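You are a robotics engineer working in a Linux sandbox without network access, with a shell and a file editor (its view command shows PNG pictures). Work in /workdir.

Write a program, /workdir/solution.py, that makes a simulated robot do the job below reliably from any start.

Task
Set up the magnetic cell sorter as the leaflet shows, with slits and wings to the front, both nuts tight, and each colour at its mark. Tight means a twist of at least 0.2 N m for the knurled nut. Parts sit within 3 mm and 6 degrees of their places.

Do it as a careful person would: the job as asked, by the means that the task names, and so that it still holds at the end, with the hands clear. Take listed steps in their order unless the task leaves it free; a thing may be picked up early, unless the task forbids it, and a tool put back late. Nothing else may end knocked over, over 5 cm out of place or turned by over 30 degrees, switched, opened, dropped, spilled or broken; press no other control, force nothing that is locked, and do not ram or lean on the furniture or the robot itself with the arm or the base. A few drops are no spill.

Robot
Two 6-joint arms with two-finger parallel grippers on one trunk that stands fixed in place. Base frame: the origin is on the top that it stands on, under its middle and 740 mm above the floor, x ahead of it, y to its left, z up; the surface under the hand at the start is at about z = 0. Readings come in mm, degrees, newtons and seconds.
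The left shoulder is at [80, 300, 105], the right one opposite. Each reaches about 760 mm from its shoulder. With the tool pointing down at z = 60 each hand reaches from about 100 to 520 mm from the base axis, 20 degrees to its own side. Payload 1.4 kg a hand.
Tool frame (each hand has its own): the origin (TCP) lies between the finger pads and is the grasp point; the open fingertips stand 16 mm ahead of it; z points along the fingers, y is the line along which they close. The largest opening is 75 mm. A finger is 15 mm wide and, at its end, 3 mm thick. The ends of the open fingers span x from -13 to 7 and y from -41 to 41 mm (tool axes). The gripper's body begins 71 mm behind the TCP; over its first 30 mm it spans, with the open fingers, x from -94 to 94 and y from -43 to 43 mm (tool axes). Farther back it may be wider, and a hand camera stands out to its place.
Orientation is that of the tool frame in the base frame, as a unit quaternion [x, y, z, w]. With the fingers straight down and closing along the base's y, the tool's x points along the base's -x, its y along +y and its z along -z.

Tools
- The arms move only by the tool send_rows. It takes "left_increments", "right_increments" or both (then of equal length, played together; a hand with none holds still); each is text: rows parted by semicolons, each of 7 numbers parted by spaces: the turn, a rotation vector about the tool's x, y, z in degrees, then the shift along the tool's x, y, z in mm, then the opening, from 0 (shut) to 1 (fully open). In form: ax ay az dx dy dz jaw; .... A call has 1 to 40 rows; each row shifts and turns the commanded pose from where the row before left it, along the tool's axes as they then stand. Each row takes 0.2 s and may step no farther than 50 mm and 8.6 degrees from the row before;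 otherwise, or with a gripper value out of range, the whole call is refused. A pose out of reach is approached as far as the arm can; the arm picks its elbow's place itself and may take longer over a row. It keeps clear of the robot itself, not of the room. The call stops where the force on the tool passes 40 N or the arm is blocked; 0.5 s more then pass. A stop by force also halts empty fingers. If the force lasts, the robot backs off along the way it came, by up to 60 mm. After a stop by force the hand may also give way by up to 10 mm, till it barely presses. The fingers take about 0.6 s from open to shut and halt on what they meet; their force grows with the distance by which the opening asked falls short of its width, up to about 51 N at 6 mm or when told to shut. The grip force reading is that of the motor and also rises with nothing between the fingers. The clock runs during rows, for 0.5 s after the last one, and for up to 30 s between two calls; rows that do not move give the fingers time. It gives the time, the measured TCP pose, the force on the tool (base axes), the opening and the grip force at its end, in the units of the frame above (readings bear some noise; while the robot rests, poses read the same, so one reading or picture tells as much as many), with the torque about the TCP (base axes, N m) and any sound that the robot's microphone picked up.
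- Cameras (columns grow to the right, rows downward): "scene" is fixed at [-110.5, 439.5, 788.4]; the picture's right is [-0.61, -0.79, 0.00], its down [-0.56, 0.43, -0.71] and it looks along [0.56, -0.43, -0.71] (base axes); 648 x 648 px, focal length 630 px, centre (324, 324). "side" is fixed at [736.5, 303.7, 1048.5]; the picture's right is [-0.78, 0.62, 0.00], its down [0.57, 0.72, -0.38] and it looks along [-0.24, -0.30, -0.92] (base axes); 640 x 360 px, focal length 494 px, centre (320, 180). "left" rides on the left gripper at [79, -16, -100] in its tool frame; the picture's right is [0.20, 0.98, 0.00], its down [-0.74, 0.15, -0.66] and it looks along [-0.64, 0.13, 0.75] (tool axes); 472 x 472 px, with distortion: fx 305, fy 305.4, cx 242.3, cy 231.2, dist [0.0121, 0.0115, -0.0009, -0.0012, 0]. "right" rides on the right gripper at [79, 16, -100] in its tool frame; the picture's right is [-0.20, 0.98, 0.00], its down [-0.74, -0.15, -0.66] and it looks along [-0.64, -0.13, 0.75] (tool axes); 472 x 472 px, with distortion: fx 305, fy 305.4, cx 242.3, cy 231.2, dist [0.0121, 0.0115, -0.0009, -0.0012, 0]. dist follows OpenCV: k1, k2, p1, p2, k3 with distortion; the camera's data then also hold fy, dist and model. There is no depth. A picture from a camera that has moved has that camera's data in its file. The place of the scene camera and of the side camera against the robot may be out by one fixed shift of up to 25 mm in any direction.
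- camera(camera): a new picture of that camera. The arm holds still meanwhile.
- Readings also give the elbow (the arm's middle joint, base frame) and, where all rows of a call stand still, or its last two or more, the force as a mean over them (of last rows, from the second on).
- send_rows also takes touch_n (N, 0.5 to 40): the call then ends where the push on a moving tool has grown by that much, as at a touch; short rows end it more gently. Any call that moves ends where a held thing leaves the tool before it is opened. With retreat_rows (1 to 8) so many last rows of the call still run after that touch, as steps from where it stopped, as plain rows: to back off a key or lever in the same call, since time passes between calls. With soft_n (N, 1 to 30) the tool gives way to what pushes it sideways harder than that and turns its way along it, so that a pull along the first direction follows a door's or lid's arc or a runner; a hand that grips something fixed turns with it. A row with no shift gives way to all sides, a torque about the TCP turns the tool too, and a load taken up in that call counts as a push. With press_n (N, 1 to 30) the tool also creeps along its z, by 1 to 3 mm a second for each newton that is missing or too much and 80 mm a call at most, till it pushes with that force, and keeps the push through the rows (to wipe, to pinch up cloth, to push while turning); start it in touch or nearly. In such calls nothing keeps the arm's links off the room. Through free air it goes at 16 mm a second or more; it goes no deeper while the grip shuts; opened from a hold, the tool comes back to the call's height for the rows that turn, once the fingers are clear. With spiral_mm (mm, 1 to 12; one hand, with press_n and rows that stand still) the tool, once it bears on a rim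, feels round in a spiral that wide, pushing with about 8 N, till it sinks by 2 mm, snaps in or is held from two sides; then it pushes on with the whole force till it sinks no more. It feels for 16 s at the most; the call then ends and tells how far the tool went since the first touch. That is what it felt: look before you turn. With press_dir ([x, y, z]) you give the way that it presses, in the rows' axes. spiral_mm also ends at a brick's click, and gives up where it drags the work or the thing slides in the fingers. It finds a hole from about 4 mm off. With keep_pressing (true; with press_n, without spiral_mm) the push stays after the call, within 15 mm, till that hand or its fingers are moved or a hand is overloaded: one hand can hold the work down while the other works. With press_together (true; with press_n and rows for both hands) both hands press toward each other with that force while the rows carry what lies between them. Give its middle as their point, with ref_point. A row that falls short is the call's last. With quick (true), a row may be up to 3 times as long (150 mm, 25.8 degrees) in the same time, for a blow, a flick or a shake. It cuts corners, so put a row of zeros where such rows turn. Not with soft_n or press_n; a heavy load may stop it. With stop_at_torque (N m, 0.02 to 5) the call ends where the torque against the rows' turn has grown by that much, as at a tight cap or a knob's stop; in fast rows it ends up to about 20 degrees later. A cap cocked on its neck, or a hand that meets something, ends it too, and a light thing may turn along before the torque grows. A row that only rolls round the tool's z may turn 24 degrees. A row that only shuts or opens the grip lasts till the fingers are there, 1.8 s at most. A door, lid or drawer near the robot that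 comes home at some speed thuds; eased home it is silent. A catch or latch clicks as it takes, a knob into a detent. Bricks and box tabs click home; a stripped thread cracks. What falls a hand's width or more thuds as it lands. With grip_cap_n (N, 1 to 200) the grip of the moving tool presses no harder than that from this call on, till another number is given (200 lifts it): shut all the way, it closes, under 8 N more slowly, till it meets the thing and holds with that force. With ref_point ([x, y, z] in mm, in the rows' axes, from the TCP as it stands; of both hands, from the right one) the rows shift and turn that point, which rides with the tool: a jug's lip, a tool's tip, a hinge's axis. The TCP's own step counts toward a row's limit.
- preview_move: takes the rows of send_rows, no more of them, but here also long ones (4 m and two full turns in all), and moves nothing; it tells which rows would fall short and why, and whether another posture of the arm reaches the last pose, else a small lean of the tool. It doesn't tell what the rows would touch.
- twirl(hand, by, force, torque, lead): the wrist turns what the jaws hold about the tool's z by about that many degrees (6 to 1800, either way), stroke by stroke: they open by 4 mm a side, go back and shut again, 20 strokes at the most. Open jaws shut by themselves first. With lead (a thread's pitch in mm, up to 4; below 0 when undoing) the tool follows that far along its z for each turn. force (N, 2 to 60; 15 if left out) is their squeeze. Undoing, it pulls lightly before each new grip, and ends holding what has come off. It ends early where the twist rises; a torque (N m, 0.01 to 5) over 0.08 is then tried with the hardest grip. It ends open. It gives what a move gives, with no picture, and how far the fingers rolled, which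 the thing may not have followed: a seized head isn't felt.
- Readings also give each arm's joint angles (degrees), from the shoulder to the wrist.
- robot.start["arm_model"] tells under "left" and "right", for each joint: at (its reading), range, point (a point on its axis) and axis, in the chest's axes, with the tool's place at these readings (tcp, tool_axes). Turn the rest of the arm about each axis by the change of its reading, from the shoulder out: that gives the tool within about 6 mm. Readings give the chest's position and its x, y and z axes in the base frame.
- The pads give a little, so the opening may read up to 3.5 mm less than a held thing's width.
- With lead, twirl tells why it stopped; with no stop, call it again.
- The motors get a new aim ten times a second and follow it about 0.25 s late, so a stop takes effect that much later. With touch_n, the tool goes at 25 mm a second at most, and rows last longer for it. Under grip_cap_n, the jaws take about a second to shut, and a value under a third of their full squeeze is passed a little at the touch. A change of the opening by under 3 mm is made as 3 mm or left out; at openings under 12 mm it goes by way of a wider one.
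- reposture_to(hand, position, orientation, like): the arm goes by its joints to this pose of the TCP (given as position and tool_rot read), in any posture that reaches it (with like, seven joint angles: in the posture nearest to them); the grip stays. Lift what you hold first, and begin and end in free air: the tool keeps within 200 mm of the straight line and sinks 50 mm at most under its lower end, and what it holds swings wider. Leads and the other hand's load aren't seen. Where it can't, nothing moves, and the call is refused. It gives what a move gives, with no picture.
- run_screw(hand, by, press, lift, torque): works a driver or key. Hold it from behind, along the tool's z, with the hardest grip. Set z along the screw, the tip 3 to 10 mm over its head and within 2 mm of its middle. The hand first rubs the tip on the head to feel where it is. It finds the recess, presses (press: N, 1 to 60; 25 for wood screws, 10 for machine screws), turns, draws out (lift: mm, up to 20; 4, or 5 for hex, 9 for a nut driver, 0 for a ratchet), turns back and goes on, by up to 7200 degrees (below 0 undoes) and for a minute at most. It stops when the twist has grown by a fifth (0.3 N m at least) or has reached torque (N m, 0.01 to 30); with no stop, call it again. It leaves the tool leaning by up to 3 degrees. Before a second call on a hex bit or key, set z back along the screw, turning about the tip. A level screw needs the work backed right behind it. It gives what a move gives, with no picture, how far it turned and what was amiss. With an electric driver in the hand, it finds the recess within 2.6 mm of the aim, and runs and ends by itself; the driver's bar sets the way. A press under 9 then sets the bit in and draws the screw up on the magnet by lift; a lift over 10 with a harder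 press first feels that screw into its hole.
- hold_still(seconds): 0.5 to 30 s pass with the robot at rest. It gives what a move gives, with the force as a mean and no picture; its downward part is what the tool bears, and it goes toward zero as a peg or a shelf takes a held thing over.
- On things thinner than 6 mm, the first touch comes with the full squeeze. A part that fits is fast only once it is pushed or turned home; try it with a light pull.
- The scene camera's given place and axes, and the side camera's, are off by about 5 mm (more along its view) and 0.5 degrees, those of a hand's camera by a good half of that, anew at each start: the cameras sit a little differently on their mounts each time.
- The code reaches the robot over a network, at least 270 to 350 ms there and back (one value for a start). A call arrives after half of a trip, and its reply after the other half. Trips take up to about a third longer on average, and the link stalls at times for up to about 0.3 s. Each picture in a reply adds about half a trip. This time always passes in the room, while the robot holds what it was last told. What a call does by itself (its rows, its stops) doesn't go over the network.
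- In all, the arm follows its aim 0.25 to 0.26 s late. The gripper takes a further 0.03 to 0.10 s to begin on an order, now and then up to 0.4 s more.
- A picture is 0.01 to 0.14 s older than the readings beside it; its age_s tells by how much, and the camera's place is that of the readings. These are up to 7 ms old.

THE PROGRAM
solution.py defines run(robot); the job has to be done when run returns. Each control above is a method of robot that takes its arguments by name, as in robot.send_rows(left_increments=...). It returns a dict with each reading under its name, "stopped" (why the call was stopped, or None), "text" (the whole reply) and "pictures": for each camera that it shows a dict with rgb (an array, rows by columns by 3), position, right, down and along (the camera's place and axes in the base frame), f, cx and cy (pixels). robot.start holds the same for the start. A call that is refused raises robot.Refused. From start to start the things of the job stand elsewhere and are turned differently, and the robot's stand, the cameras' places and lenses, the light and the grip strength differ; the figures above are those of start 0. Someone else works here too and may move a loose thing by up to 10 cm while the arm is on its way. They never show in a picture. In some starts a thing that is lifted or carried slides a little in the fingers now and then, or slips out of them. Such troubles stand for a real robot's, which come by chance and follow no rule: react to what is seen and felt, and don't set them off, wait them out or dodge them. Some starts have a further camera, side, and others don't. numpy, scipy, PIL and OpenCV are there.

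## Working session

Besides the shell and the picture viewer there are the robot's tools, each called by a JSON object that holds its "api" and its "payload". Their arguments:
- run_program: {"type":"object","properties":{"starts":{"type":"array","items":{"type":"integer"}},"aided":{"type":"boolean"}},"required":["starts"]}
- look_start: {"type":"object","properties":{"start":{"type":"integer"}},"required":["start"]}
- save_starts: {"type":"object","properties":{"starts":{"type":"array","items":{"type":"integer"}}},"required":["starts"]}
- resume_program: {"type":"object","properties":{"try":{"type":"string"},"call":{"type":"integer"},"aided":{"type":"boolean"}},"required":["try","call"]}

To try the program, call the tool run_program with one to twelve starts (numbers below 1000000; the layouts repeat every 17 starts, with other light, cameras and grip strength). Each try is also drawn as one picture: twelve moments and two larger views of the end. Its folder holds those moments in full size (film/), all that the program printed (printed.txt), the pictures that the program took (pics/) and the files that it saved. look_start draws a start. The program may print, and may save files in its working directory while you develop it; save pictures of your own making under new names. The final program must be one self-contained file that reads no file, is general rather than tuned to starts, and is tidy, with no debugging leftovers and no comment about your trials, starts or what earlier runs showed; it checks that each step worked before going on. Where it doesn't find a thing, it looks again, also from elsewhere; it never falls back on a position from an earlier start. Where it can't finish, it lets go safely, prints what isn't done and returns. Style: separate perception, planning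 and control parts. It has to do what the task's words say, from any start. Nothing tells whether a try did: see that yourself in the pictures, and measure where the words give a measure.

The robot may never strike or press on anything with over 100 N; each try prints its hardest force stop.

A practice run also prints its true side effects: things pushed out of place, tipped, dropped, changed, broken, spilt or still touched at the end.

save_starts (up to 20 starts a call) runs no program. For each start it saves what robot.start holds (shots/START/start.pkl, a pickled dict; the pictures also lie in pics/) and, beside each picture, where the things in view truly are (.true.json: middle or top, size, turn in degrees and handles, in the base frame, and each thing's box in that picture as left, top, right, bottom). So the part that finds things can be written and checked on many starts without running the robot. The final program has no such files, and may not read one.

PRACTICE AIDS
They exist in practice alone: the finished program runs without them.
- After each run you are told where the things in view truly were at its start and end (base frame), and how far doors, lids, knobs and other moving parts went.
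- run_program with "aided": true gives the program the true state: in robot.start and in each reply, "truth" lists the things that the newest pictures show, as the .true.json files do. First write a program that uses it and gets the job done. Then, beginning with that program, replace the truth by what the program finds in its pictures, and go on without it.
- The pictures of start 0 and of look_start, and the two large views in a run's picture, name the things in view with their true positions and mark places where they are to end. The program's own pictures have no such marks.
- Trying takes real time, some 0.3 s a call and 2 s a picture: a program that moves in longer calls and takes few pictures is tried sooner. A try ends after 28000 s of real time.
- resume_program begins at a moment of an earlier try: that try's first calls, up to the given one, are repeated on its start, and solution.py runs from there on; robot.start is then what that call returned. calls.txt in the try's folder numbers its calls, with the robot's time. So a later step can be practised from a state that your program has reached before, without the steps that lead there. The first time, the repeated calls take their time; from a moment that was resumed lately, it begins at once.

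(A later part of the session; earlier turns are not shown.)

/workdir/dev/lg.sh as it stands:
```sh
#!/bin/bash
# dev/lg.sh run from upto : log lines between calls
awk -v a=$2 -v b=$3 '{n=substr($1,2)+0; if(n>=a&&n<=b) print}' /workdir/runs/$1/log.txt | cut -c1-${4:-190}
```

{"api": "run_program", "payload": {"starts": [34,35,36,38,39,40,41,43,44,46,48,49], "aided": true}}

```text
start 34: the program ran to its end; ended at 1690 s after 857 calls; force stops 0; side effects: none; picture: runs/026_start34/film.png
truly, at the start (base frame, mm): sorter stand middle [425.0, 128.0, 77.0], turned -73.0 degrees; collecting rack middle [677.0, 92.0, 18.0], turned -120.0 degrees; magnet bar middle [551.0, -29.0, 15.0], turned 91.0 degrees; collecting tube middle [166.0, 109.0, 42.0], turned 172.0 degrees; separation column middle [242.0, 34.0, 52.0], turned -163.0 degrees; cell strainer middle [262.0, 232.0, 14.0], turned -66.0 degrees; collecting tube middle [253.0, 96.0, 42.0], turned 172.0 degrees; separation column middle [200.0, 21.0, 52.0], turned -163.0 degrees; cell strainer middle [442.0, -107.0, 14.0], turned -176.0 degrees; collecting tube middle [122.0, 115.0, 42.0], turned 172.0 degrees; separation column middle [158.0, 9.0, 52.0], turned -163.0 degrees; cell strainer middle [334.0, -90.0, 14.0], turned -155.0 degrees; collecting tube middle [209.0, 102.0, 42.0], turned 172.0 degrees; separation column middle [116.0, -4.0, 52.0], turned -163.0 degrees; cell strainer middle [65.0, -173.0, 11.0], turned 142.0 degrees; knurled nut middle [701.0, -124.0, 8.0], turned -166.0 degrees
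truly, at the end (base frame, mm): sorter stand middle [368.0, 99.0, 77.0], turned -104.0 degrees; collecting rack middle [366.0, 99.0, 31.0], turned -104.0 degrees; magnet bar middle [369.0, 98.0, 127.0], turned -104.0 degrees; collecting tube middle [381.0, 158.0, 56.0], turned 158.0 degrees; separation column middle [347.0, 42.0, 144.0], turned -103.0 degrees; cell strainer middle [262.0, 232.0, 14.0], turned -66.0 degrees; collecting tube middle [372.0, 119.0, 56.0], turned -180.0 degrees; separation column middle [356.0, 81.0, 144.0], turned -103.0 degrees; cell strainer middle [442.0, -107.0, 14.0], turned -176.0 degrees; collecting tube middle [362.0, 80.0, 56.0], turned 151.0 degrees; separation column middle [366.0, 120.0, 144.0], turned -102.0 degrees; cell strainer middle [334.0, -90.0, 14.0], turned -155.0 degrees; collecting tube middle [352.0, 41.0, 56.0], turned 106.0 degrees; separation column middle [376.0, 159.0, 144.0], turned -103.0 degrees; cell strainer middle [65.0, -173.0, 11.0], turned 142.0 degrees; knurled nut middle [402.0, 191.0, 150.0], turned -45.0 degrees
[746] Trouble: the robot's own body is in the way.
[757] Trouble: the robot's own body is in the way.
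[768] Trouble: the robot's own body is in the way.
[779] Trouble: the robot's own body is in the way.
[790] Trouble: the robot's own body is in the way.
[801] Trouble: the robot's own body is in the way.
[812] Trouble: the robot's own body is in the way.
[823] Trouble: the robot's own body is in the way.
[834] Trouble: the robot's own body is in the way.
[845] Trouble: the robot's own body is in the way.
[856] Giving up: the robot's own body is in the way.
[857] Not done: strainer 4, strainer 3, strainer 2, strainer 1.
calls 857 time 1690 cpu 97

start 35: the program ran to its end; ended at 1780 s after 908 calls; force stops 0; side effects: none; picture: runs/026_start35/film.png
truly, at the start (base frame, mm): sorter stand middle [443.0, -132.0, 77.0], turned -109.0 degrees; collecting rack middle [567.0, 125.0, 18.0], turned 97.0 degrees; magnet bar middle [728.0, 93.0, 15.0], turned -148.0 degrees; collecting tube middle [254.0, 142.0, 42.0], turned -178.0 degrees; separation column middle [307.0, 47.0, 52.0], turned -173.0 degrees; cell strainer middle [270.0, -222.0, 14.0], turned 14.0 degrees; collecting tube middle [341.0, 145.0, 42.0], turned -178.0 degrees; separation column middle [264.0, 41.0, 52.0], turned -173.0 degrees; cell strainer middle [206.0, -153.0, 14.0], turned -179.0 degrees; collecting tube middle [210.0, 140.0, 42.0], turned -178.0 degrees; separation column middle [220.0, 36.0, 52.0], turned -173.0 degrees; cell strainer middle [401.0, 119.0, 14.0], turned 152.0 degrees; collecting tube middle [298.0, 144.0, 42.0], turned -178.0 degrees; separation column middle [176.0, 31.0, 52.0], turned -173.0 degrees; cell strainer middle [187.0, -27.0, 11.0], turned 8.0 degrees; knurled nut middle [712.0, -92.0, 8.0], turned 161.0 degrees
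truly, at the end (base frame, mm): sorter stand middle [411.0, -123.0, 77.0], turned -126.0 degrees; collecting rack middle [409.0, -122.0, 31.0], turned -126.0 degrees; magnet bar middle [412.0, -123.0, 127.0], turned -126.0 degrees; collecting tube middle [444.0, -73.0, 56.0], turned -156.0 degrees; separation column middle [416.0, -102.0, 144.0], turned -126.0 degrees; cell strainer middle [445.0, -73.0, 193.0], turned -7.0 degrees; collecting tube middle [421.0, -106.0, 56.0], turned 129.0 degrees; separation column middle [440.0, -70.0, 144.0], turned -126.0 degrees; cell strainer middle [420.0, -105.0, 193.0], turned 87.0 degrees; collecting tube middle [397.0, -139.0, 56.0], turned 174.0 degrees; separation column middle [393.0, -135.0, 144.0], turned -126.0 degrees; cell strainer middle [397.0, -138.0, 193.0], turned 161.0 degrees; collecting tube middle [374.0, -171.0, 56.0], turned 145.0 degrees; separation column middle [370.0, -168.0, 144.0], turned -126.0 degrees; cell strainer middle [374.0, -171.0, 193.0], turned -170.0 degrees; knurled nut middle [477.0, -50.0, 150.0], turned -166.0 degrees
[908] The sorter is set up.
calls 908 time 1780 cpu 80

start 36: the program ran to its end; ended at 1777 s after 896 calls; force stops 0; side effects: none; picture: runs/026_start36/film.png
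truly, at the start (base frame, mm): sorter stand middle [502.0, -35.0, 77.0], turned -179.0 degrees; collecting rack middle [543.0, 123.0, 18.0], turned -146.0 degrees; magnet bar middle [761.0, 150.0, 15.0], turned -89.0 degrees; collecting tube middle [304.0, 101.0, 42.0], turned 166.0 degrees; separation column middle [312.0, -5.0, 52.0], turned 177.0 degrees; cell strainer middle [169.0, 97.0, 14.0], turned -30.0 degrees; collecting tube middle [390.0, 80.0, 42.0], turned 166.0 degrees; separation column middle [268.0, -3.0, 52.0], turned 177.0 degrees; cell strainer middle [112.0, 91.0, 14.0], turned 105.0 degrees; collecting tube middle [261.0, 111.0, 42.0], turned 166.0 degrees; separation column middle [225.0, -1.0, 52.0], turned 177.0 degrees; cell strainer middle [262.0, 207.0, 14.0], turned 102.0 degrees; collecting tube middle [347.0, 90.0, 42.0], turned 166.0 degrees; separation column middle [181.0, 2.0, 52.0], turned 177.0 degrees; cell strainer middle [548.0, -153.0, 14.0], turned 95.0 degrees; knurled nut middle [659.0, -99.0, 8.0], turned 165.0 degrees
truly, at the end (base frame, mm): sorter stand middle [394.0, -214.0, 77.0], turned -179.0 degrees; collecting rack middle [394.0, -212.0, 31.0], turned 1.0 degrees; magnet bar middle [394.0, -214.0, 127.0], turned -179.0 degrees; collecting tube middle [454.0, -211.0, 56.0], turned 121.0 degrees; separation column middle [414.0, -205.0, 144.0], turned -180.0 degrees; cell strainer middle [454.0, -211.0, 193.0], turned -94.0 degrees; collecting tube middle [413.0, -212.0, 56.0], turned 143.0 degrees; separation column middle [454.0, -205.0, 144.0], turned 179.0 degrees; cell strainer middle [415.0, -211.0, 193.0], turned 16.0 degrees; collecting tube middle [373.0, -212.0, 56.0], turned 106.0 degrees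; separation column middle [374.0, -206.0, 144.0], turned -179.0 degrees; cell strainer middle [375.0, -211.0, 193.0], turned 58.0 degrees; collecting tube middle [334.0, -213.0, 56.0], turned 105.0 degrees; separation column middle [334.0, -206.0, 144.0], turned -179.0 degrees; cell strainer middle [335.0, -212.0, 193.0], turned 141.0 degrees; knurled nut middle [296.0, -226.0, 150.0], turned 132.0 degrees
[896] The sorter is set up.
calls 896 time 1777 cpu 98

start 38: the program ran to its end; ended at 1684 s after 863 calls; force stops 0; side effects: none; picture: runs/026_start38/film.png
truly, at the start (base frame, mm): sorter stand middle [494.0, -195.0, 77.0], turned 104.0 degrees; collecting rack middle [563.0, 10.0, 18.0], turned -154.0 degrees; magnet bar middle [777.0, 50.0, 15.0], turned -121.0 degrees; collecting tube middle [222.0, 90.0, 42.0], turned -177.0 degrees; separation column middle [321.0, 25.0, 52.0], turned -176.0 degrees; cell strainer middle [283.0, 275.0, 14.0], turned -173.0 degrees; collecting tube middle [310.0, 96.0, 42.0], turned -177.0 degrees; separation column middle [277.0, 22.0, 52.0], turned -176.0 degrees; cell strainer middle [214.0, -228.0, 14.0], turned -81.0 degrees; collecting tube middle [178.0, 88.0, 42.0], turned -177.0 degrees; separation column middle [233.0, 19.0, 52.0], turned -176.0 degrees; cell strainer middle [287.0, -164.0, 14.0], turned 80.0 degrees; collecting tube middle [266.0, 93.0, 42.0], turned -177.0 degrees; separation column middle [189.0, 16.0, 52.0], turned -176.0 degrees; cell strainer middle [440.0, 177.0, 14.0], turned -149.0 degrees; knurled nut middle [781.0, -91.0, 8.0], turned -66.0 degrees
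truly, at the end (base frame, mm): sorter stand middle [414.0, -266.0, 77.0], turned 160.0 degrees; collecting rack middle [414.0, -263.0, 31.0], turned 159.0 degrees; magnet bar middle [414.0, -267.0, 127.0], turned 160.0 degrees; collecting tube middle [470.0, -284.0, 56.0], turned 72.0 degrees; separation column middle [436.0, -265.0, 144.0], turned 159.0 degrees; cell strainer middle [472.0, -284.0, 193.0], turned 137.0 degrees; collecting tube middle [433.0, -270.0, 56.0], turned 114.0 degrees; separation column middle [474.0, -279.0, 144.0], turned 160.0 degrees; cell strainer middle [435.0, -270.0, 193.0], turned -12.0 degrees; collecting tube middle [395.0, -256.0, 56.0], turned 131.0 degrees; separation column middle [399.0, -251.0, 144.0], turned 160.0 degrees; cell strainer middle [397.0, -256.0, 193.0], turned 120.0 degrees; collecting tube middle [358.0, -242.0, 56.0], turned 123.0 degrees; separation column middle [361.0, -238.0, 144.0], turned 159.0 degrees; cell strainer middle [359.0, -243.0, 193.0], turned 161.0 degrees; knurled nut middle [318.0, -241.0, 150.0], turned -60.0 degrees
[863] The sorter is set up.
calls 863 time 1684 cpu 79

start 39: the program ran to its end; ended at 1972 s after 1016 calls; force stops 0; side effects: none; picture: runs/026_start39/film.png
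truly, at the start (base frame, mm): sorter stand middle [499.0, 155.0, 77.0], turned 115.0 degrees; collecting rack middle [447.0, -124.0, 18.0], turned -153.0 degrees; magnet bar middle [791.0, 61.0, 15.0], turned -80.0 degrees; collecting tube middle [255.0, 74.0, 42.0], turned -170.0 degrees; separation column middle [251.0, -1.0, 52.0], turned -180.0 degrees; cell strainer middle [366.0, -39.0, 14.0], turned 96.0 degrees; collecting tube middle [341.0, 90.0, 42.0], turned -170.0 degrees; separation column middle [207.0, -1.0, 52.0], turned -180.0 degrees; cell strainer middle [356.0, 146.0, 14.0], turned 127.0 degrees; collecting tube middle [211.0, 66.0, 42.0], turned -170.0 degrees; separation column middle [163.0, -1.0, 52.0], turned -180.0 degrees; cell strainer middle [489.0, -39.0, 14.0], turned 5.0 degrees; collecting tube middle [298.0, 82.0, 42.0], turned -170.0 degrees; separation column middle [119.0, -1.0, 52.0], turned -180.0 degrees; cell strainer middle [207.0, 182.0, 14.0], turned 164.0 degrees; knurled nut middle [751.0, -144.0, 8.0], turned -170.0 degrees
truly, at the end (base frame, mm): sorter stand middle [387.0, 153.0, 77.0], turned 130.0 degrees; collecting rack middle [390.0, 155.0, 31.0], turned -50.0 degrees; magnet bar middle [387.0, 152.0, 127.0], turned 130.0 degrees; collecting tube middle [429.0, 109.0, 56.0], turned -155.0 degrees; separation column middle [433.0, 112.0, 144.0], turned 130.0 degrees; cell strainer middle [430.0, 109.0, 193.0], turned 137.0 degrees; collecting tube middle [404.0, 139.0, 56.0], turned 145.0 degrees; separation column middle [356.0, 204.0, 144.0], turned 130.0 degrees; cell strainer middle [404.0, 140.0, 193.0], turned -176.0 degrees; collecting tube middle [378.0, 170.0, 56.0], turned -155.0 degrees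; separation column middle [381.0, 173.0, 144.0], turned 130.0 degrees; cell strainer middle [378.0, 170.0, 193.0], turned 30.0 degrees; collecting tube middle [352.0, 201.0, 56.0], turned -154.0 degrees; separation column middle [407.0, 143.0, 144.0], turned 131.0 degrees; cell strainer middle [352.0, 200.0, 193.0], turned 101.0 degrees; knurled nut middle [316.0, 221.0, 150.0], turned -127.0 degrees
[213] Trouble: the stand is not where it was expected.
[226] Trouble: the stand is not where it was expected.
[1016] The sorter is set up.
calls 1016 time 1972 cpu 126

start 40: the program ran to its end; ended at 1940 s after 1024 calls; force stops 0; side effects: none; picture: runs/026_start40/film.png
truly, at the start (base frame, mm): sorter stand middle [429.0, -162.0, 77.0], turned -101.0 degrees; collecting rack middle [589.0, 159.0, 18.0], turned -73.0 degrees; magnet bar middle [642.0, -14.0, 15.0], turned -179.0 degrees; collecting tube middle [182.0, 98.0, 42.0], turned 176.0 degrees; separation column middle [277.0, 22.0, 52.0], turned 176.0 degrees; cell strainer middle [445.0, 144.0, 14.0], turned 178.0 degrees; collecting tube middle [270.0, 92.0, 42.0], turned 176.0 degrees; separation column middle [234.0, 25.0, 52.0], turned 176.0 degrees; cell strainer middle [315.0, 270.0, 14.0], turned -172.0 degrees; collecting tube middle [138.0, 101.0, 42.0], turned 176.0 degrees; separation column middle [190.0, 28.0, 52.0], turned 176.0 degrees; cell strainer middle [398.0, 164.0, 14.0], turned 99.0 degrees; collecting tube middle [226.0, 95.0, 42.0], turned 176.0 degrees; separation column middle [146.0, 32.0, 52.0], turned 176.0 degrees; cell strainer middle [401.0, 114.0, 14.0], turned 60.0 degrees; knurled nut middle [762.0, -93.0, 8.0], turned 172.0 degrees
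truly, at the end (base frame, mm): sorter stand middle [375.0, -312.0, 77.0], turned -174.0 degrees; collecting rack middle [375.0, -310.0, 31.0], turned -173.0 degrees; magnet bar middle [376.0, -313.0, 127.0], turned -174.0 degrees; collecting tube middle [435.0, -303.0, 56.0], turned 82.0 degrees; separation column middle [395.0, -301.0, 144.0], turned -173.0 degrees; cell strainer middle [435.0, -302.0, 193.0], turned 95.0 degrees; collecting tube middle [396.0, -308.0, 56.0], turned 66.0 degrees; separation column middle [435.0, -297.0, 144.0], turned -174.0 degrees; cell strainer middle [396.0, -307.0, 193.0], turned 134.0 degrees; collecting tube middle [356.0, -313.0, 56.0], turned 96.0 degrees; separation column middle [354.0, -306.0, 144.0], turned -174.0 degrees; cell strainer middle [355.0, -311.0, 193.0], turned 48.0 degrees; collecting tube middle [316.0, -317.0, 56.0], turned 117.0 degrees; separation column middle [315.0, -310.0, 144.0], turned -174.0 degrees; cell strainer middle [316.0, -315.0, 193.0], turned -23.0 degrees; knurled nut middle [279.0, -333.0, 150.0], turned 157.0 degrees
[86] Trouble: stopped in row 7 (right hand): the held thing left the tool; the commanded pose is now the measured one.
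[1024] The sorter is set up.
calls 1024 time 1940 cpu 99

start 41: the program ran to its end; ended at 1865 s after 986 calls; force stops 0; side effects: none; picture: runs/026_start41/film.png
truly, at the start (base frame, mm): sorter stand middle [520.0, -20.0, 77.0], turned -174.0 degrees; collecting rack middle [730.0, 97.0, 18.0], turned -113.0 degrees; magnet bar middle [531.0, 189.0, 15.0], turned -79.0 degrees; collecting tube middle [259.0, 100.0, 42.0], turned 165.0 degrees; separation column middle [351.0, 18.0, 52.0], turned -179.0 degrees; cell strainer middle [119.0, 18.0, 14.0], turned 178.0 degrees; collecting tube middle [344.0, 76.0, 42.0], turned 165.0 degrees; separation column middle [307.0, 18.0, 52.0], turned -179.0 degrees; cell strainer middle [330.0, -176.0, 14.0], turned 46.0 degrees; collecting tube middle [217.0, 111.0, 42.0], turned 165.0 degrees; separation column middle [263.0, 18.0, 52.0], turned -179.0 degrees; cell strainer middle [399.0, -193.0, 14.0], turned -167.0 degrees; collecting tube middle [302.0, 88.0, 42.0], turned 165.0 degrees; separation column middle [219.0, 17.0, 52.0], turned -179.0 degrees; cell strainer middle [350.0, -118.0, 14.0], turned -12.0 degrees; knurled nut middle [779.0, -65.0, 8.0], turned 92.0 degrees
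truly, at the end (base frame, mm): sorter stand middle [405.0, 166.0, 77.0], turned 168.0 degrees; collecting rack middle [405.0, 169.0, 31.0], turned -12.0 degrees; magnet bar middle [405.0, 166.0, 127.0], turned 168.0 degrees; collecting tube middle [464.0, 157.0, 56.0], turned 153.0 degrees; separation column middle [348.0, 187.0, 144.0], turned 167.0 degrees; cell strainer middle [464.0, 157.0, 193.0], turned -88.0 degrees; collecting tube middle [425.0, 165.0, 56.0], turned -177.0 degrees; separation column middle [388.0, 179.0, 144.0], turned 167.0 degrees; cell strainer middle [426.0, 165.0, 193.0], turned 94.0 degrees; collecting tube middle [386.0, 174.0, 56.0], turned 137.0 degrees; separation column middle [427.0, 170.0, 144.0], turned 167.0 degrees; cell strainer middle [387.0, 174.0, 193.0], turned -120.0 degrees; collecting tube middle [346.0, 182.0, 56.0], turned -160.0 degrees; separation column middle [466.0, 162.0, 144.0], turned 168.0 degrees; cell strainer middle [347.0, 182.0, 193.0], turned 36.0 degrees; knurled nut middle [307.0, 177.0, 150.0], turned 111.0 degrees
[119] Trouble: out of reach.
[337] Trouble: stopped in row 9 (right hand): the held thing left the tool; the commanded pose is now the measured one.
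[376] Trouble: stopped in row 20 (right hand): the held thing left the tool; the commanded pose is now the measured one.
[390] Trouble: the nut is not where it was expected.
[986] The sorter is set up.
calls 986 time 1864 cpu 127

start 43: the program ran to its end; ended at 1568 s after 846 calls; force stops 0; side effects: none; picture: runs/026_start43/film.png
truly, at the start (base frame, mm): sorter stand middle [357.0, 96.0, 77.0], turned 90.0 degrees; collecting rack middle [519.0, 222.0, 18.0], turned -30.0 degrees; magnet bar middle [679.0, 47.0, 15.0], turned 176.0 degrees; collecting tube middle [136.0, 148.0, 42.0], turned -160.0 degrees; separation column middle [228.0, 2.0, 52.0], turned 177.0 degrees; cell strainer middle [85.0, -142.0, 14.0], turned 119.0 degrees; collecting tube middle [218.0, 178.0, 42.0], turned -160.0 degrees; separation column middle [184.0, 4.0, 52.0], turned 177.0 degrees; cell strainer middle [323.0, -223.0, 14.0], turned 81.0 degrees; collecting tube middle [94.0, 133.0, 42.0], turned -160.0 degrees; separation column middle [140.0, 7.0, 52.0], turned 177.0 degrees; cell strainer middle [533.0, 112.0, 14.0], turned 1.0 degrees; collecting tube middle [177.0, 163.0, 42.0], turned -160.0 degrees; separation column middle [96.0, 9.0, 52.0], turned 177.0 degrees; cell strainer middle [388.0, -115.0, 14.0], turned 19.0 degrees; knurled nut middle [671.0, -41.0, 8.0], turned 4.0 degrees
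truly, at the end (base frame, mm): sorter stand middle [325.0, 32.0, 77.0], turned 149.0 degrees; collecting rack middle [327.0, 34.0, 31.0], turned -31.0 degrees; magnet bar middle [325.0, 31.0, 127.0], turned 149.0 degrees; collecting tube middle [378.0, 4.0, 56.0], turned -16.0 degrees; separation column middle [381.0, 8.0, 144.0], turned 147.0 degrees; cell strainer middle [377.0, 4.0, 193.0], turned -137.0 degrees; collecting tube middle [344.0, 24.0, 56.0], turned 179.0 degrees; separation column middle [347.0, 28.0, 144.0], turned 150.0 degrees; cell strainer middle [344.0, 23.0, 193.0], turned 95.0 degrees; collecting tube middle [310.0, 45.0, 56.0], turned 105.0 degrees; separation column middle [312.0, 48.0, 144.0], turned 149.0 degrees; cell strainer middle [310.0, 43.0, 193.0], turned -30.0 degrees; collecting tube middle [276.0, 66.0, 56.0], turned -150.0 degrees; separation column middle [278.0, 70.0, 144.0], turned 148.0 degrees; cell strainer middle [275.0, 66.0, 193.0], turned 18.0 degrees; knurled nut middle [236.0, 74.0, 150.0], turned 65.0 degrees
[846] The sorter is set up.
calls 846 time 1567 cpu 73

start 44: the program ran to its end; ended at 1340 s after 743 calls; force stops 1, the hardest at 40 N; side effects: none; picture: runs/026_start44/film.png
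truly, at the start (base frame, mm): sorter stand middle [717.0, 105.0, 77.0], turned 111.0 degrees; collecting rack middle [470.0, -14.0, 18.0], turned 2.0 degrees; magnet bar middle [640.0, -144.0, 15.0], turned -179.0 degrees; collecting tube middle [212.0, 130.0, 42.0], turned 160.0 degrees; separation column middle [261.0, 23.0, 52.0], turned 180.0 degrees; cell strainer middle [500.0, 168.0, 14.0], turned -172.0 degrees; collecting tube middle [295.0, 100.0, 42.0], turned 160.0 degrees; separation column middle [217.0, 24.0, 52.0], turned 180.0 degrees; cell strainer middle [169.0, 253.0, 14.0], turned 35.0 degrees; collecting tube middle [171.0, 145.0, 42.0], turned 160.0 degrees; separation column middle [173.0, 24.0, 52.0], turned 180.0 degrees; cell strainer middle [384.0, 211.0, 14.0], turned 146.0 degrees; collecting tube middle [253.0, 115.0, 42.0], turned 160.0 degrees; separation column middle [129.0, 24.0, 52.0], turned 180.0 degrees; cell strainer middle [100.0, -144.0, 14.0], turned -54.0 degrees; knurled nut middle [733.0, -79.0, 8.0], turned -150.0 degrees
truly, at the end (base frame, mm): sorter stand middle [559.0, 8.0, 77.0], turned 165.0 degrees; collecting rack middle [559.0, 10.0, 31.0], turned -15.0 degrees; magnet bar middle [560.0, 7.0, 127.0], turned 165.0 degrees; collecting tube middle [617.0, -6.0, 56.0], turned -120.0 degrees; separation column middle [261.0, 23.0, 52.0], turned 180.0 degrees; cell strainer middle [489.0, 135.0, 11.0], turned 149.0 degrees; collecting tube middle [579.0, 5.0, 56.0], turned 119.0 degrees; separation column middle [217.0, 24.0, 52.0], turned 180.0 degrees; cell strainer middle [169.0, 253.0, 14.0], turned 35.0 degrees; collecting tube middle [540.0, 16.0, 56.0], turned -102.0 degrees; separation column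 middle [173.0, 24.0, 52.0], turned 180.0 degrees; cell strainer middle [384.0, 211.0, 14.0], turned 146.0 degrees; collecting tube middle [501.0, 26.0, 56.0], turned -177.0 degrees; separation column middle [129.0, 24.0, 52.0], turned 180.0 degrees; cell strainer middle [100.0, -144.0, 14.0], turned -54.0 degrees; knurled nut middle [691.0, -80.0, 8.0], turned -147.0 degrees
[37] Trouble: stopped in row 10 (right hand): the force on the tool passed its limit at 40 N (the readings are from after the stop); the commanded pose is now the measured one.
[417] Trouble: the bar does not go into its seat.
[418] Putting the bar back.
[652] Trouble: the place is out of reach.
[661] Trouble: the place is out of reach.
[670] Trouble: the place is out of reach.
[679] Trouble: the place is out of reach.
[688] Trouble: the place is out of reach.
[697] Trouble: the place is out of reach.
[706] Trouble: the place is out of reach.
[715] Trouble: the place is out of reach.
[724] Trouble: the place is out of reach.
[733] Trouble: the place is out of reach.
[742] Giving up: the place is out of reach.
[743] Not done: nut 1, nut 2, column 1, column 2, column 3, column 4, strainer 1, strainer 2, strainer 3, strainer 4.
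calls 743 time 1340 cpu 125

start 46: the program ran to its end; ended at 3033 s after 1677 calls; force stops 0; side effects: none; picture: runs/026_start46/film.png
truly, at the start (base frame, mm): sorter stand middle [555.0, 165.0, 77.0], turned 137.0 degrees; collecting rack middle [675.0, -157.0, 18.0], turned 177.0 degrees; magnet bar middle [695.0, -13.0, 15.0], turned 177.0 degrees; collecting tube middle [290.0, 195.0, 42.0], turned 168.0 degrees; separation column middle [259.0, 19.0, 52.0], turned 175.0 degrees; cell strainer middle [358.0, -107.0, 14.0], turned 172.0 degrees; collecting tube middle [376.0, 176.0, 42.0], turned 168.0 degrees; separation column middle [215.0, 22.0, 52.0], turned 175.0 degrees; cell strainer middle [478.0, -86.0, 14.0], turned -94.0 degrees; collecting tube middle [247.0, 204.0, 42.0], turned 168.0 degrees; separation column middle [172.0, 26.0, 52.0], turned 175.0 degrees; cell strainer middle [426.0, 14.0, 14.0], turned -101.0 degrees; collecting tube middle [333.0, 185.0, 42.0], turned 168.0 degrees; separation column middle [128.0, 29.0, 52.0], turned 175.0 degrees; cell strainer middle [397.0, -156.0, 14.0], turned -40.0 degrees; knurled nut middle [742.0, -81.0, 8.0], turned 160.0 degrees
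truly, at the end (base frame, mm): sorter stand middle [428.0, 82.0, 77.0], turned 48.0 degrees; collecting rack middle [429.0, 80.0, 31.0], turned -132.0 degrees; magnet bar middle [427.0, 83.0, 127.0], turned 48.0 degrees; collecting tube middle [389.0, 36.0, 56.0], turned -175.0 degrees; separation column middle [263.0, 19.0, 52.0], turned 177.0 degrees; cell strainer middle [358.0, -107.0, 14.0], turned 172.0 degrees; collecting tube middle [416.0, 65.0, 56.0], turned 170.0 degrees; separation column middle [219.0, 22.0, 52.0], turned 175.0 degrees; cell strainer middle [478.0, -86.0, 14.0], turned -94.0 degrees; collecting tube middle [442.0, 95.0, 56.0], turned 136.0 degrees; separation column middle [175.0, 25.0, 52.0], turned 177.0 degrees; cell strainer middle [193.0, -202.0, 14.0], turned -160.0 degrees; collecting tube middle [469.0, 125.0, 56.0], turned 140.0 degrees; separation column middle [131.0, 29.0, 52.0], turned 176.0 degrees; cell strainer middle [397.0, -156.0, 14.0], turned -40.0 degrees; knurled nut middle [354.0, 17.0, 150.0], turned -171.0 degrees
[854] Trouble: the column does not go into its seat.
[888] Putting the column back.
[983] Trouble: the column does not go into its seat.
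[984] Putting the column back.
[1049] Trouble: the column does not go into its seat.
[1050] Putting the column back.
[1119] Trouble: the column does not go into its seat.
[1120] Putting the column back.
[1213] Trouble: the column does not go into its seat.
[1214] Putting the column back.
[1293] Trouble: the column does not go into its seat.
[1294] Putting the column back.
[1373] Trouble: out of reach.
[1431] Trouble: the column does not go into its seat.
[1432] Putting the column back.
[1497] Trouble: the column does not go into its seat.
[1498] Putting the column back.
[1569] Trouble: the column does not go into its seat.
[1570] Putting the column back.
[1648] Giving up: the column does not go into its seat.
[1677] Not done: column 4, column 3, column 2, column 1, strainer 4, strainer 3, strainer 2, strainer 1.
calls 1677 time 3033 cpu 132

start 48: the program ran to its end; ended at 1860 s after 944 calls; force stops 0; side effects: none; picture: runs/026_start48/film.png
truly, at the start (base frame, mm): sorter stand middle [457.0, -168.0, 77.0], turned -94.0 degrees; collecting rack middle [783.0, 50.0, 18.0], turned 159.0 degrees; magnet bar middle [543.0, 153.0, 15.0], turned -40.0 degrees; collecting tube middle [197.0, 186.0, 42.0], turned 143.0 degrees; separation column middle [349.0, -11.0, 52.0], turned 172.0 degrees; cell strainer middle [344.0, -90.0, 14.0], turned -27.0 degrees; collecting tube middle [267.0, 133.0, 42.0], turned 143.0 degrees; separation column middle [306.0, -5.0, 52.0], turned 172.0 degrees; cell strainer middle [156.0, 43.0, 14.0], turned 37.0 degrees; collecting tube middle [162.0, 213.0, 42.0], turned 143.0 degrees; separation column middle [262.0, 1.0, 52.0], turned 172.0 degrees; cell strainer middle [157.0, 302.0, 14.0],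 turned 27.0 degrees; collecting tube middle [232.0, 159.0, 42.0], turned 143.0 degrees; separation column middle [218.0, 7.0, 52.0], turned 172.0 degrees; cell strainer middle [384.0, 73.0, 14.0], turned -144.0 degrees; knurled nut middle [702.0, -95.0, 8.0], turned 161.0 degrees
truly, at the end (base frame, mm): sorter stand middle [413.0, -266.0, 77.0], turned -173.0 degrees; collecting rack middle [412.0, -263.0, 31.0], turned -173.0 degrees; magnet bar middle [413.0, -267.0, 127.0], turned -173.0 degrees; collecting tube middle [471.0, -256.0, 56.0], turned 82.0 degrees; separation column middle [353.0, -265.0, 144.0], turned -173.0 degrees; cell strainer middle [473.0, -256.0, 193.0], turned -35.0 degrees; collecting tube middle [432.0, -261.0, 56.0], turned 82.0 degrees; separation column middle [472.0, -251.0, 144.0], turned -173.0 degrees; cell strainer middle [433.0, -261.0, 193.0], turned -17.0 degrees; collecting tube middle [392.0, -266.0, 56.0], turned 36.0 degrees; separation column middle [432.0, -256.0, 144.0], turned -172.0 degrees; cell strainer middle [393.0, -266.0, 193.0], turned -146.0 degrees; collecting tube middle [352.0, -271.0, 56.0], turned -46.0 degrees; separation column middle [392.0, -260.0, 144.0], turned -174.0 degrees; cell strainer middle [354.0, -271.0, 193.0], turned 178.0 degrees; knurled nut middle [317.0, -289.0, 150.0], turned 167.0 degrees
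[944] The sorter is set up.
calls 944 time 1860 cpu 96

start 49: the program ran to its end; ended at 1763 s after 892 calls; force stops 0; side effects: none; picture: runs/026_start49/film.png
truly, at the start (base frame, mm): sorter stand middle [398.0, -68.0, 77.0], turned 179.0 degrees; collecting rack middle [520.0, 94.0, 18.0], turned 102.0 degrees; magnet bar middle [726.0, -11.0, 15.0], turned -168.0 degrees; collecting tube middle [195.0, 161.0, 42.0], turned -168.0 degrees; separation column middle [231.0, 4.0, 52.0], turned -176.0 degrees; cell strainer middle [9.0, -114.0, 14.0], turned 162.0 degrees; collecting tube middle [281.0, 180.0, 42.0], turned -168.0 degrees; separation column middle [187.0, 2.0, 52.0], turned -176.0 degrees; cell strainer middle [208.0, 66.0, 14.0], turned 0.0 degrees; collecting tube middle [152.0, 152.0, 42.0], turned -168.0 degrees; separation column middle [143.0, -1.0, 52.0], turned -176.0 degrees; cell strainer middle [393.0, 134.0, 14.0], turned 130.0 degrees; collecting tube middle [238.0, 170.0, 42.0], turned -168.0 degrees; separation column middle [99.0, -4.0, 52.0], turned -176.0 degrees; cell strainer middle [191.0, -185.0, 14.0], turned 11.0 degrees; knurled nut middle [678.0, -129.0, 8.0], turned 165.0 degrees
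truly, at the end (base frame, mm): sorter stand middle [365.0, -12.0, 77.0], turned 125.0 degrees; collecting rack middle [367.0, -9.0, 31.0], turned 125.0 degrees; magnet bar middle [365.0, -12.0, 127.0], turned 125.0 degrees; separation column middle [360.0, 9.0, 144.0], turned 124.0 degrees; cell strainer middle [402.0, -60.0, 193.0], turned 78.0 degrees; separation column middle [383.0, -24.0, 144.0], turned 125.0 degrees; cell strainer middle [379.0, -28.0, 193.0], turned 35.0 degrees; separation column middle [407.0, -56.0, 144.0], turned 125.0 degrees; cell strainer middle [356.0, 7.0, 193.0], turned 120.0 degrees; separation column middle [338.0, 42.0, 144.0], turned 126.0 degrees; cell strainer middle [334.0, 39.0, 193.0], turned 30.0 degrees; knurled nut middle [300.0, 63.0, 150.0], turned -113.0 degrees; knurled nut middle [412.0, -98.0, 150.0], turned -168.0 degrees
[857] Trouble: there is no free way.
[892] The sorter is set up.
calls 892 time 1763 cpu 107
```

```bash
cd /workdir; dev/lg.sh 026_start46 760 900 200 | cut -c1-220 | head -70
```

```text
[762 1504s]   unsettled (-0.6 -0.1 2.0 -0.6 -0.5 -0.7)
[763 1505s]   shut 25.9
[773 1525s]   wrench True 0.46
[776 1527s]   look left seen 8 missed [] | nut True err(9 2 -1) stand True err(8 3 -0) yaw 0 (-97.6 10.0 141.3)
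[778 1530s]   look scene seen 12 missed ['column', 'column', 'column', 'column'] | nut True err(9 2 -1) stand True err(8 3 -0) yaw 0 (-97.7 10.0 141.3)
[779 1530s]   look side seen 10 missed [] | nut True err(9 2 -1) stand True err(8 3 -0) yaw 0 (-97.7 10.0 141.3)
[782 1535s]   look left seen 13 missed ['column', 'column'] | nut True err(9 2 -1) stand True err(8 3 -0) yaw 0 (-97.6 10.0 141.2)
[785 1544s]   look right seen 10 missed ['column'] | nut True err(9 2 -1) stand True err(8 3 -0) yaw 0 (-97.7 10.0 141.1)
[787 1550s]   look right seen 3 missed ['column', 'column'] | nut None err(9 2 -1) stand None err(8 3 -0) yaw 0 (-97.7 10.0 141.1)
[789 1557s]   look right seen 9 missed [] | nut True err(9 2 -1) stand True err(8 3 -0) yaw 0 (-97.7 10.0 141.1)
[792 1567s]   look left seen 11 missed ['column'] | nut True err(9 2 -1) stand True err(8 3 -0) yaw 0 (-97.6 10.0 141.1)
[792 1567s]  locate column True (266 10 6) yaw -5 up 1.00 err(6 -13 1) yaw -180
[792 1567s] >> Taking the column.
[792 1567s]  grasp left column (178 12 52) tilt 40 grip (1 3 72) q (55 -7 127 37 56 -50)
[795 1572s]   look left seen 4 missed [] | column None err(6 -14 0) yaw -180 stand None err(8 3 -0) yaw 0
[798 1578s]   shut 15.7
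[801 1582s]   look scene seen 12 missed ['orange strainer', 'column'] | column True err(7 -9 1) yaw 177 stand True err(8 3 -0) yaw 0 (45.8 0.3 54.9)
[802 1582s]   look side seen 13 missed [] | column None err(7 -9 1) yaw 177 stand True err(8 3 -0) yaw 0 (45.8 0.3 54.9)
[804 1587s]   look right seen 10 missed ['column'] | column True err(8 -10 -0) yaw 177 stand True err(8 3 -0) yaw 0 (46.9 0.7 55.5)
[806 1591s]   look right seen 6 missed ['column', 'column'] | column True err(8 -10 -0) yaw 177 stand True err(8 3 -0) yaw 0 (47.0 0.7 55.4)
[806 1591s]  locate column True (223 13 5) yaw -5 up 1.00 err(8 -14 0) yaw -180
[809 1601s]   look left seen 5 missed [] | column True err(17 -4 -2) yaw 177 stand None err(8 3 -0) yaw 0 (46.7 -0.1 55.5)
[813 1609s]   lower False (-0.1 0.5 28.1 -0.8 -0.2 0.1) F (3 -2 5) q (17 21 67 62 64 -37)
[816 1611s]   look left seen 5 missed [] | column True err(16 -3 -1) yaw 177 stand None err(8 3 -0) yaw 0 (46.5 -0.2 55.6)
[818 1616s]   look right seen 2 missed [] | column True err(15 -5 -1) yaw 177 stand True err(8 3 -0) yaw 0 (46.4 -0.2 55.7)
[826 1630s]   lower False (-0.5 0.2 28.0 -0.9 -0.3 0.1) F (2 -1 4) q (17 21 68 61 65 -36)
[828 1632s]   look left seen 5 missed [] | column True err(17 -4 -2) yaw 177 stand None err(8 3 -0) yaw 0 (46.2 -0.3 55.7)
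[834 1642s]   lower False (-0.7 -1.2 28.3 -1.4 -0.4 0.0) F (5 -2 5) q (17 20 69 60 65 -36)
[836 1644s]   look left seen 5 missed [] | column True err(16 -5 -1) yaw 177 stand None err(8 3 -0) yaw 0 (45.8 -0.2 55.8)
[840 1652s]   lower False (-0.5 0.9 28.1 -0.6 -0.1 0.1) F (1 0 3) q (17 21 67 61 65 -35)
[842 1654s]   look left seen 5 missed [] | column True err(17 -4 -1) yaw 177 stand None err(8 3 -0) yaw 0 (45.5 -0.2 56.0)
[846 1662s]   lower False (-0.0 -1.1 28.7 -1.1 -0.5 -0.1) F (7 -0 6) q (17 20 69 60 65 -35)
[848 1664s]   look left seen 5 missed [] | column True err(18 -5 -1) yaw 176 stand None err(8 3 -0) yaw 0 (45.2 -0.1 56.3)
[853 1673s]   lower False (-1.7 -0.3 28.5 -1.0 -0.2 -0.2) F (3 -2 5) q (17 21 68 60 65 -36)
[854 1677s] >> Trouble: the column does not go into its seat.
[856 1679s]   look scene seen 18 missed ['column', 'column'] | column True err(16 -5 -0) yaw 177 stand True err(8 3 -0) yaw 0 (45.6 -0.1 55.7)
[857 1679s]   look side seen 13 missed [] | column None err(16 -5 -0) yaw 177 stand True err(8 3 -0) yaw 0 (45.6 -0.1 55.7)
[859 1684s]   look right seen 5 missed [] | column None err(16 -5 -1) yaw 177 stand None err(8 3 -0) yaw 0 (45.6 -0.1 55.6)
[861 1689s]   look right seen 1 missed ['column'] | column None err(16 -5 -1) yaw 177 stand None err(8 3 -0) yaw 0 (45.6 -0.1 55.6)
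[863 1692s]   look right seen 2 missed [] | column None err(16 -5 -1) yaw 177 stand None err(8 3 -0) yaw 0 (45.6 -0.1 55.6)
[865 1700s]   look right seen 7 missed ['nut', 'nut'] | column True err(16 -5 -1) yaw 177 stand True err(8 3 -0) yaw 0 (45.6 -0.1 55.7)
[867 1703s]   look right seen 6 missed [] | column None err(16 -5 -1) yaw 177 stand True err(8 3 -0) yaw 0 (45.6 -0.1 55.7)
[869 1708s]   look right seen 11 missed [] | column None err(16 -5 -1) yaw 177 stand True err(8 3 -0) yaw 0 (45.6 -0.1 55.7)
[871 1712s]   look right seen 7 missed [] | column None err(16 -5 -1) yaw 177 stand True err(8 3 -0) yaw 0 (45.6 -0.1 55.7)
[873 1716s]   look right seen 12 missed ['column'] | column True err(16 -5 -1) yaw 177 stand True err(8 3 -0) yaw 0 (45.6 -0.1 55.7)
[875 1722s]   look scene seen 18 missed ['column'] | column True err(16 -5 -1) yaw 177 stand True err(8 3 -0) yaw 0 (45.7 -0.1 55.6)
[876 1722s]   look side seen 13 missed [] | column None err(16 -5 -1) yaw 177 stand True err(8 3 -0) yaw 0 (45.7 -0.1 55.6)
[878 1727s]   look right seen 6 missed [] | column None err(16 -5 -1) yaw 177 stand True err(8 3 -0) yaw 0 (45.7 -0.1 55.6)
[880 1730s]   look right seen 2 missed ['column'] | column None err(16 -5 -1) yaw 177 stand None err(8 3 -0) yaw 0 (45.7 -0.1 55.6)
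[882 1733s]   look right seen 0 missed [] | column None err(16 -5 -1) yaw 177 stand None err(8 3 -0) yaw 0 (45.7 -0.1 55.6)
[884 1738s]   look right seen 2 missed [] | column None err(17 -5 -1) yaw 177 stand None err(8 3 -0) yaw 0 (45.7 -0.1 55.6)
[886 1741s]   look right seen 7 missed [] | column None err(17 -5 -1) yaw 177 stand True err(8 3 -0) yaw 0 (45.7 -0.1 55.6)
[888 1744s]   look right seen 11 missed [] | column None err(17 -5 -1) yaw 177 stand True err(8 3 -0) yaw 0 (45.7 -0.1 55.6)
[888 1744s]  locate column True (136 20 5) yaw -5 up 1.00 err(7 -14 -0) yaw -180
[888 1744s] >> Putting the column back.
[893 1751s]   look left seen 5 missed [] | column True err(9 -10 -1) yaw 176 stand None err(8 3 -0) yaw 0 (45.7 -0.1 55.8)
[896 1758s]   lower False (0.6 -2.5 44.6 -0.6 -0.2 0.2) F (2 -2 4) q (56 -12 120 44 58 -48)
[898 1759s]   look left seen 6 missed [] | column True err(9 -9 -0) yaw 176 stand None err(8 3 -0) yaw 0 (45.3 -0.1 55.9)
```

```bash
cd /workdir && cat dev/rp.py; grep -n "def column_shape" -A22 src/c_parts.py; grep -n "def holder_shape\|def column_holder\|def holder_slot" -A16 src/c_parts.py | head -70
```

```text
"""replay tools: exec this; R(run) -> replies; job=replay(run,upto,frm) re-runs the program offline on the recorded replies"""
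import sys,pickle,json,os,glob,time
for f in sorted(glob.glob(os.environ.get('SRC','/workdir/src')+'/[a-y]_*.py'))+['/workdir/dev/overlay.py']: exec(compile(open(f).read(),f,'exec'))
np.set_printoptions(precision=2,suppress=True,linewidth=200);sys.path.insert(0,'/workdir/dev')
from mont import mont
exec(open('/workdir/dev/plan.py').read())
P=builtins.print
ArmModel.mishaps=np.zeros((0,4,4))
def rdir(run): return glob.glob('/workdir/runs/'+run)[0] if '*' in run else '/workdir/runs/'+run
def R(run):
    d=rdir(run);L=[];f=open(d+'/replies.pkl','rb')
    try:
        while True: L.append(pickle.load(f))
    except EOFError: pass
    base=int(open(d+'/resumed.txt').read().split('/st')[-1][:-4]) if os.path.exists(d+'/resumed.txt') else 0
    pics=sorted(glob.glob(d+'/pics/*.png'),key=lambda p:int(os.path.basename(p).split('_')[0]));cams=[k for k,e in enumerate(L) if e[0]=='camera']
    assert len(pics)>=len(cams),(len(pics),len(cams))
    for k,p in zip(cams,pics[len(pics)-len(cams):]):
        c=L[k][1]['camera'];assert p.endswith(c+'.png');L[k][2]['file']=p
    return {base+k:e for k,e in enumerate(L)}
def with_rgb(e):
    name,kw,r=e
    if name=='start': return dict(r,pictures={c:dict(p,rgb=cv2.imdecode(p['rgb'],1)) for c,p in r['pictures'].items()})
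    if name=='camera': return dict(r,pictures={kw['camera']:dict(r['pictures'][kw['camera']],rgb=cv2.imread(r['file'])[...,::-1].copy())})
    return r
class Halt(BaseException): pass
class Refused(Exception): pass
class Player:
    Refused=Refused
    def __init__(s,L,n,upto): s.L,s.n,s.upto=L,n,upto;s.start=with_rgb(L[min(L)])
    def __getattr__(s,name):
        def call(**kw):
            s.n+=1
            if s.n>s.upto or s.n not in s.L: raise Halt()
            e=s.L[s.n]
            if e[0]!=name or e[1].get('camera')!=kw.get('camera'): P('diverged at',s.n,name,e[0]);raise Halt()
            if 'refused' in e[2]: raise s.Refused(e[2]['refused'])
            return with_rgb(e)
        return call
VIEWS={}
wrapm(Driver,'picture',after=lambda s,v,c:VIEWS.__setitem__(TAP.n,v))
def state(run,upto):
    n=max([k for k in (int(os.path.basename(p)[2:-4]) for p in glob.glob(rdir(run)+'/st*.pkl')) if k<upto],default=0)
    return n,loads(rdir(run)+'/st%d.pkl'%n) if n else None
def replay(run,upto,frm=None,log=False):
    global TAP,JOB
    L=R(run);n=0 if frm==0 else max([k for k in (int(os.path.basename(p)[2:-4]) for p in glob.glob(rdir(run)+'/st*.pkl')) if k<(frm or upto-1)+1],default=0)
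    TAP=Tap(Player(L,n,upto),False);TAP.record=False;TAP.n=n;VIEWS.clear()
    if log: TAP.log=sys.stdout
    try:
        if n: JOB=loads(rdir(run)+'/st%d.pkl'%n);JOB.drive.robot=TAP;JOB.work()
        else: _run(TAP)
    except Halt: pass
    return JOB
def shown(w,v,things,scale=2,crop=True):
    """picture with the believed outline (magenta) and matched points (green: fits, red: not)"""
    w.recall(v);im=cv2.resize(v.picture.rgb.clip(0,255).astype(np.uint8)[...,::-1],None,fx=scale,fy=scale,interpolation=cv2.INTER_CUBIC);sc=w.screens(v);txt=[];U=[]
    for t in things:
        f=w.fit(v,t,sc);txt.append('%s q%.2f n%.0f sh%.2f w%.0f su%.0f'%(t.name,f.quality,f.count,f.share,f.weight.sum(),f.surprise))
        if hasattr(f,'residual') and len(f.residual)==len(f.points):
            for p in v.picture.project(apply(f.start,f.points[:,:3])): cv2.circle(im,tuple(((p+.5)*scale).astype(int).tolist()),0,(255,0,255),-1)
            for p,r,u in zip(f.uv,f.residual,f.used): cv2.circle(im,tuple(((p+.5)*scale).astype(int).tolist()),1,(0,255,0) if abs(r)<1 and u>.5 else (0,0,255),-1)
            U.append(f.uv)
    if crop and U:
        U=np.vstack(U)*scale;c=(U.min(0)+U.max(0))/2;h=max(np.ptp(U,axis=0).max()/2+25,60);im=cv2.getRectSubPix(im,(int(2*h),int(2*h)),tuple(c.tolist()))
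    im=cv2.resize(im,(420,int(420*im.shape[0]/im.shape[1])),interpolation=cv2.INTER_AREA)
    for k,s in enumerate(txt): cv2.putText(im,s,(3,34+14*k),0,.42,(0,255,255),1,cv2.LINE_AA)
    return im
75:def column_shape():
76-    s = Shape()
77-    s.drum(0, 0, COLUMN_NECK, COLUMN_TOP - 1.5, 7.8, "any", 0.6, top=0, foot=0.5)
78-    s.drum(0, 0, COLUMN_TOP - 1.5, COLUMN_TOP, 8.8)
79-    s.ring(0, 0, COLUMN_TOP - 1.5, 8.8, "dark", 0.6, front="wall", back=-UP, out=-UP)
80-    s.ring(0, 0, COLUMN_TOP, 8.8, "any", 0.4, front=UP, back="wall")
81-    s.drum(0, 0, 12.0, COLUMN_NECK, 3.85, "dark", top=0, foot=0)
82-    s.drum(0, 0, 0.0, 6.0, 1.15, "dark", top=0, foot=0)
83-    s.hull([(x, y, z) for x in (-1.4, 1.4) for y, z in ((0, 11), (0, COLUMN_NECK), (-19.8, COLUMN_NECK), (-19.8, 23))])
84-    for side in (-1, 1):
85-        flank, end = (side, 0, 0), (0, -1, 0)
86-        for front, back in ((flank, end), (end, flank)):
87-            s.line((1.4 * side, -19.8, 23), (1.4 * side, -19.8, COLUMN_NECK), (side, -1, 0), "any", front, back, 0.6)
88-    return s
89-
90-
91-def strainer_shape(colour):
92-    s = Shape()
93-    s.drum(0, 0, STRAINER_NECK, STRAINER_TOP, 10.8, colour, foot=0.5)
94-    s.drum(0, 0, 0, STRAINER_NECK, 5.1, colour, 0.5, top=0)
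95-    return s
96-
97-
22:def holder_slot(kind, index):
23-    """Where a tube or a column stands in its holder."""
24-    return pose(p=(slot_x(index, HOLDER_PITCH), 0, HOLDER_FLOOR[kind]))
25-
26-
27-def stand_shape(order=COLOURS):
28-    s = Shape()
29-    s.order = order
30-    s.box((-117.3, -56.7, 0), (117.3, 56.7, BASE_TOP), "dark", foot=0)
31-    for i, colour in enumerate(order):
32-        s.patch((slot_x(i) - 12.3, -48.1), (slot_x(i) + 12.3, -33.5), BASE_TOP + 0.2, colour)
33-    for x in (-POST_X, POST_X):
34-        s.drum(x, POST_Y, BASE_TOP, POST_SHOULDER, 6.9, "any", 0.5, top=0.6, foot=0)
35-        s.drum(x, POST_Y, POST_SHOULDER, POST_TOP, 3.9, "any", 0.5, top=0, foot=0)
36-    s.patch((-83.8, -26.1), (83.8, 21.2), FRAME_TOP, "light", 0.5)
37-    s.patch((-79.8, -22.1), (79.8, 17.2), FRAME_TOP, "dark", 0.5)
38-    return s
--
98:def holder_shape(y0, y1, top, holes=False):
99-    s = Shape()
100-    s.box((-87.8, y0, 0), (87.8, y1, top))
101-    s.patch((-87.8, y0), (87.8, y1), top, "light")
102-    for i in range(4 if holes else 0):
103-        s.ring(slot_x(i, HOLDER_PITCH), 0, top, 6.5, "dark", 2.0)
104-    return s
105-
106-
107-def on_leaflet(x, up):
108-    """A place on the leaflet's face, from its distances along and up that face."""
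109-    return np.array([x, 0.5 * up, 2.5 + 0.866 * up])
110-
111-
112-def leaflet_shape():
113-    s = Shape()
114-    s.STEP = 7.0
```

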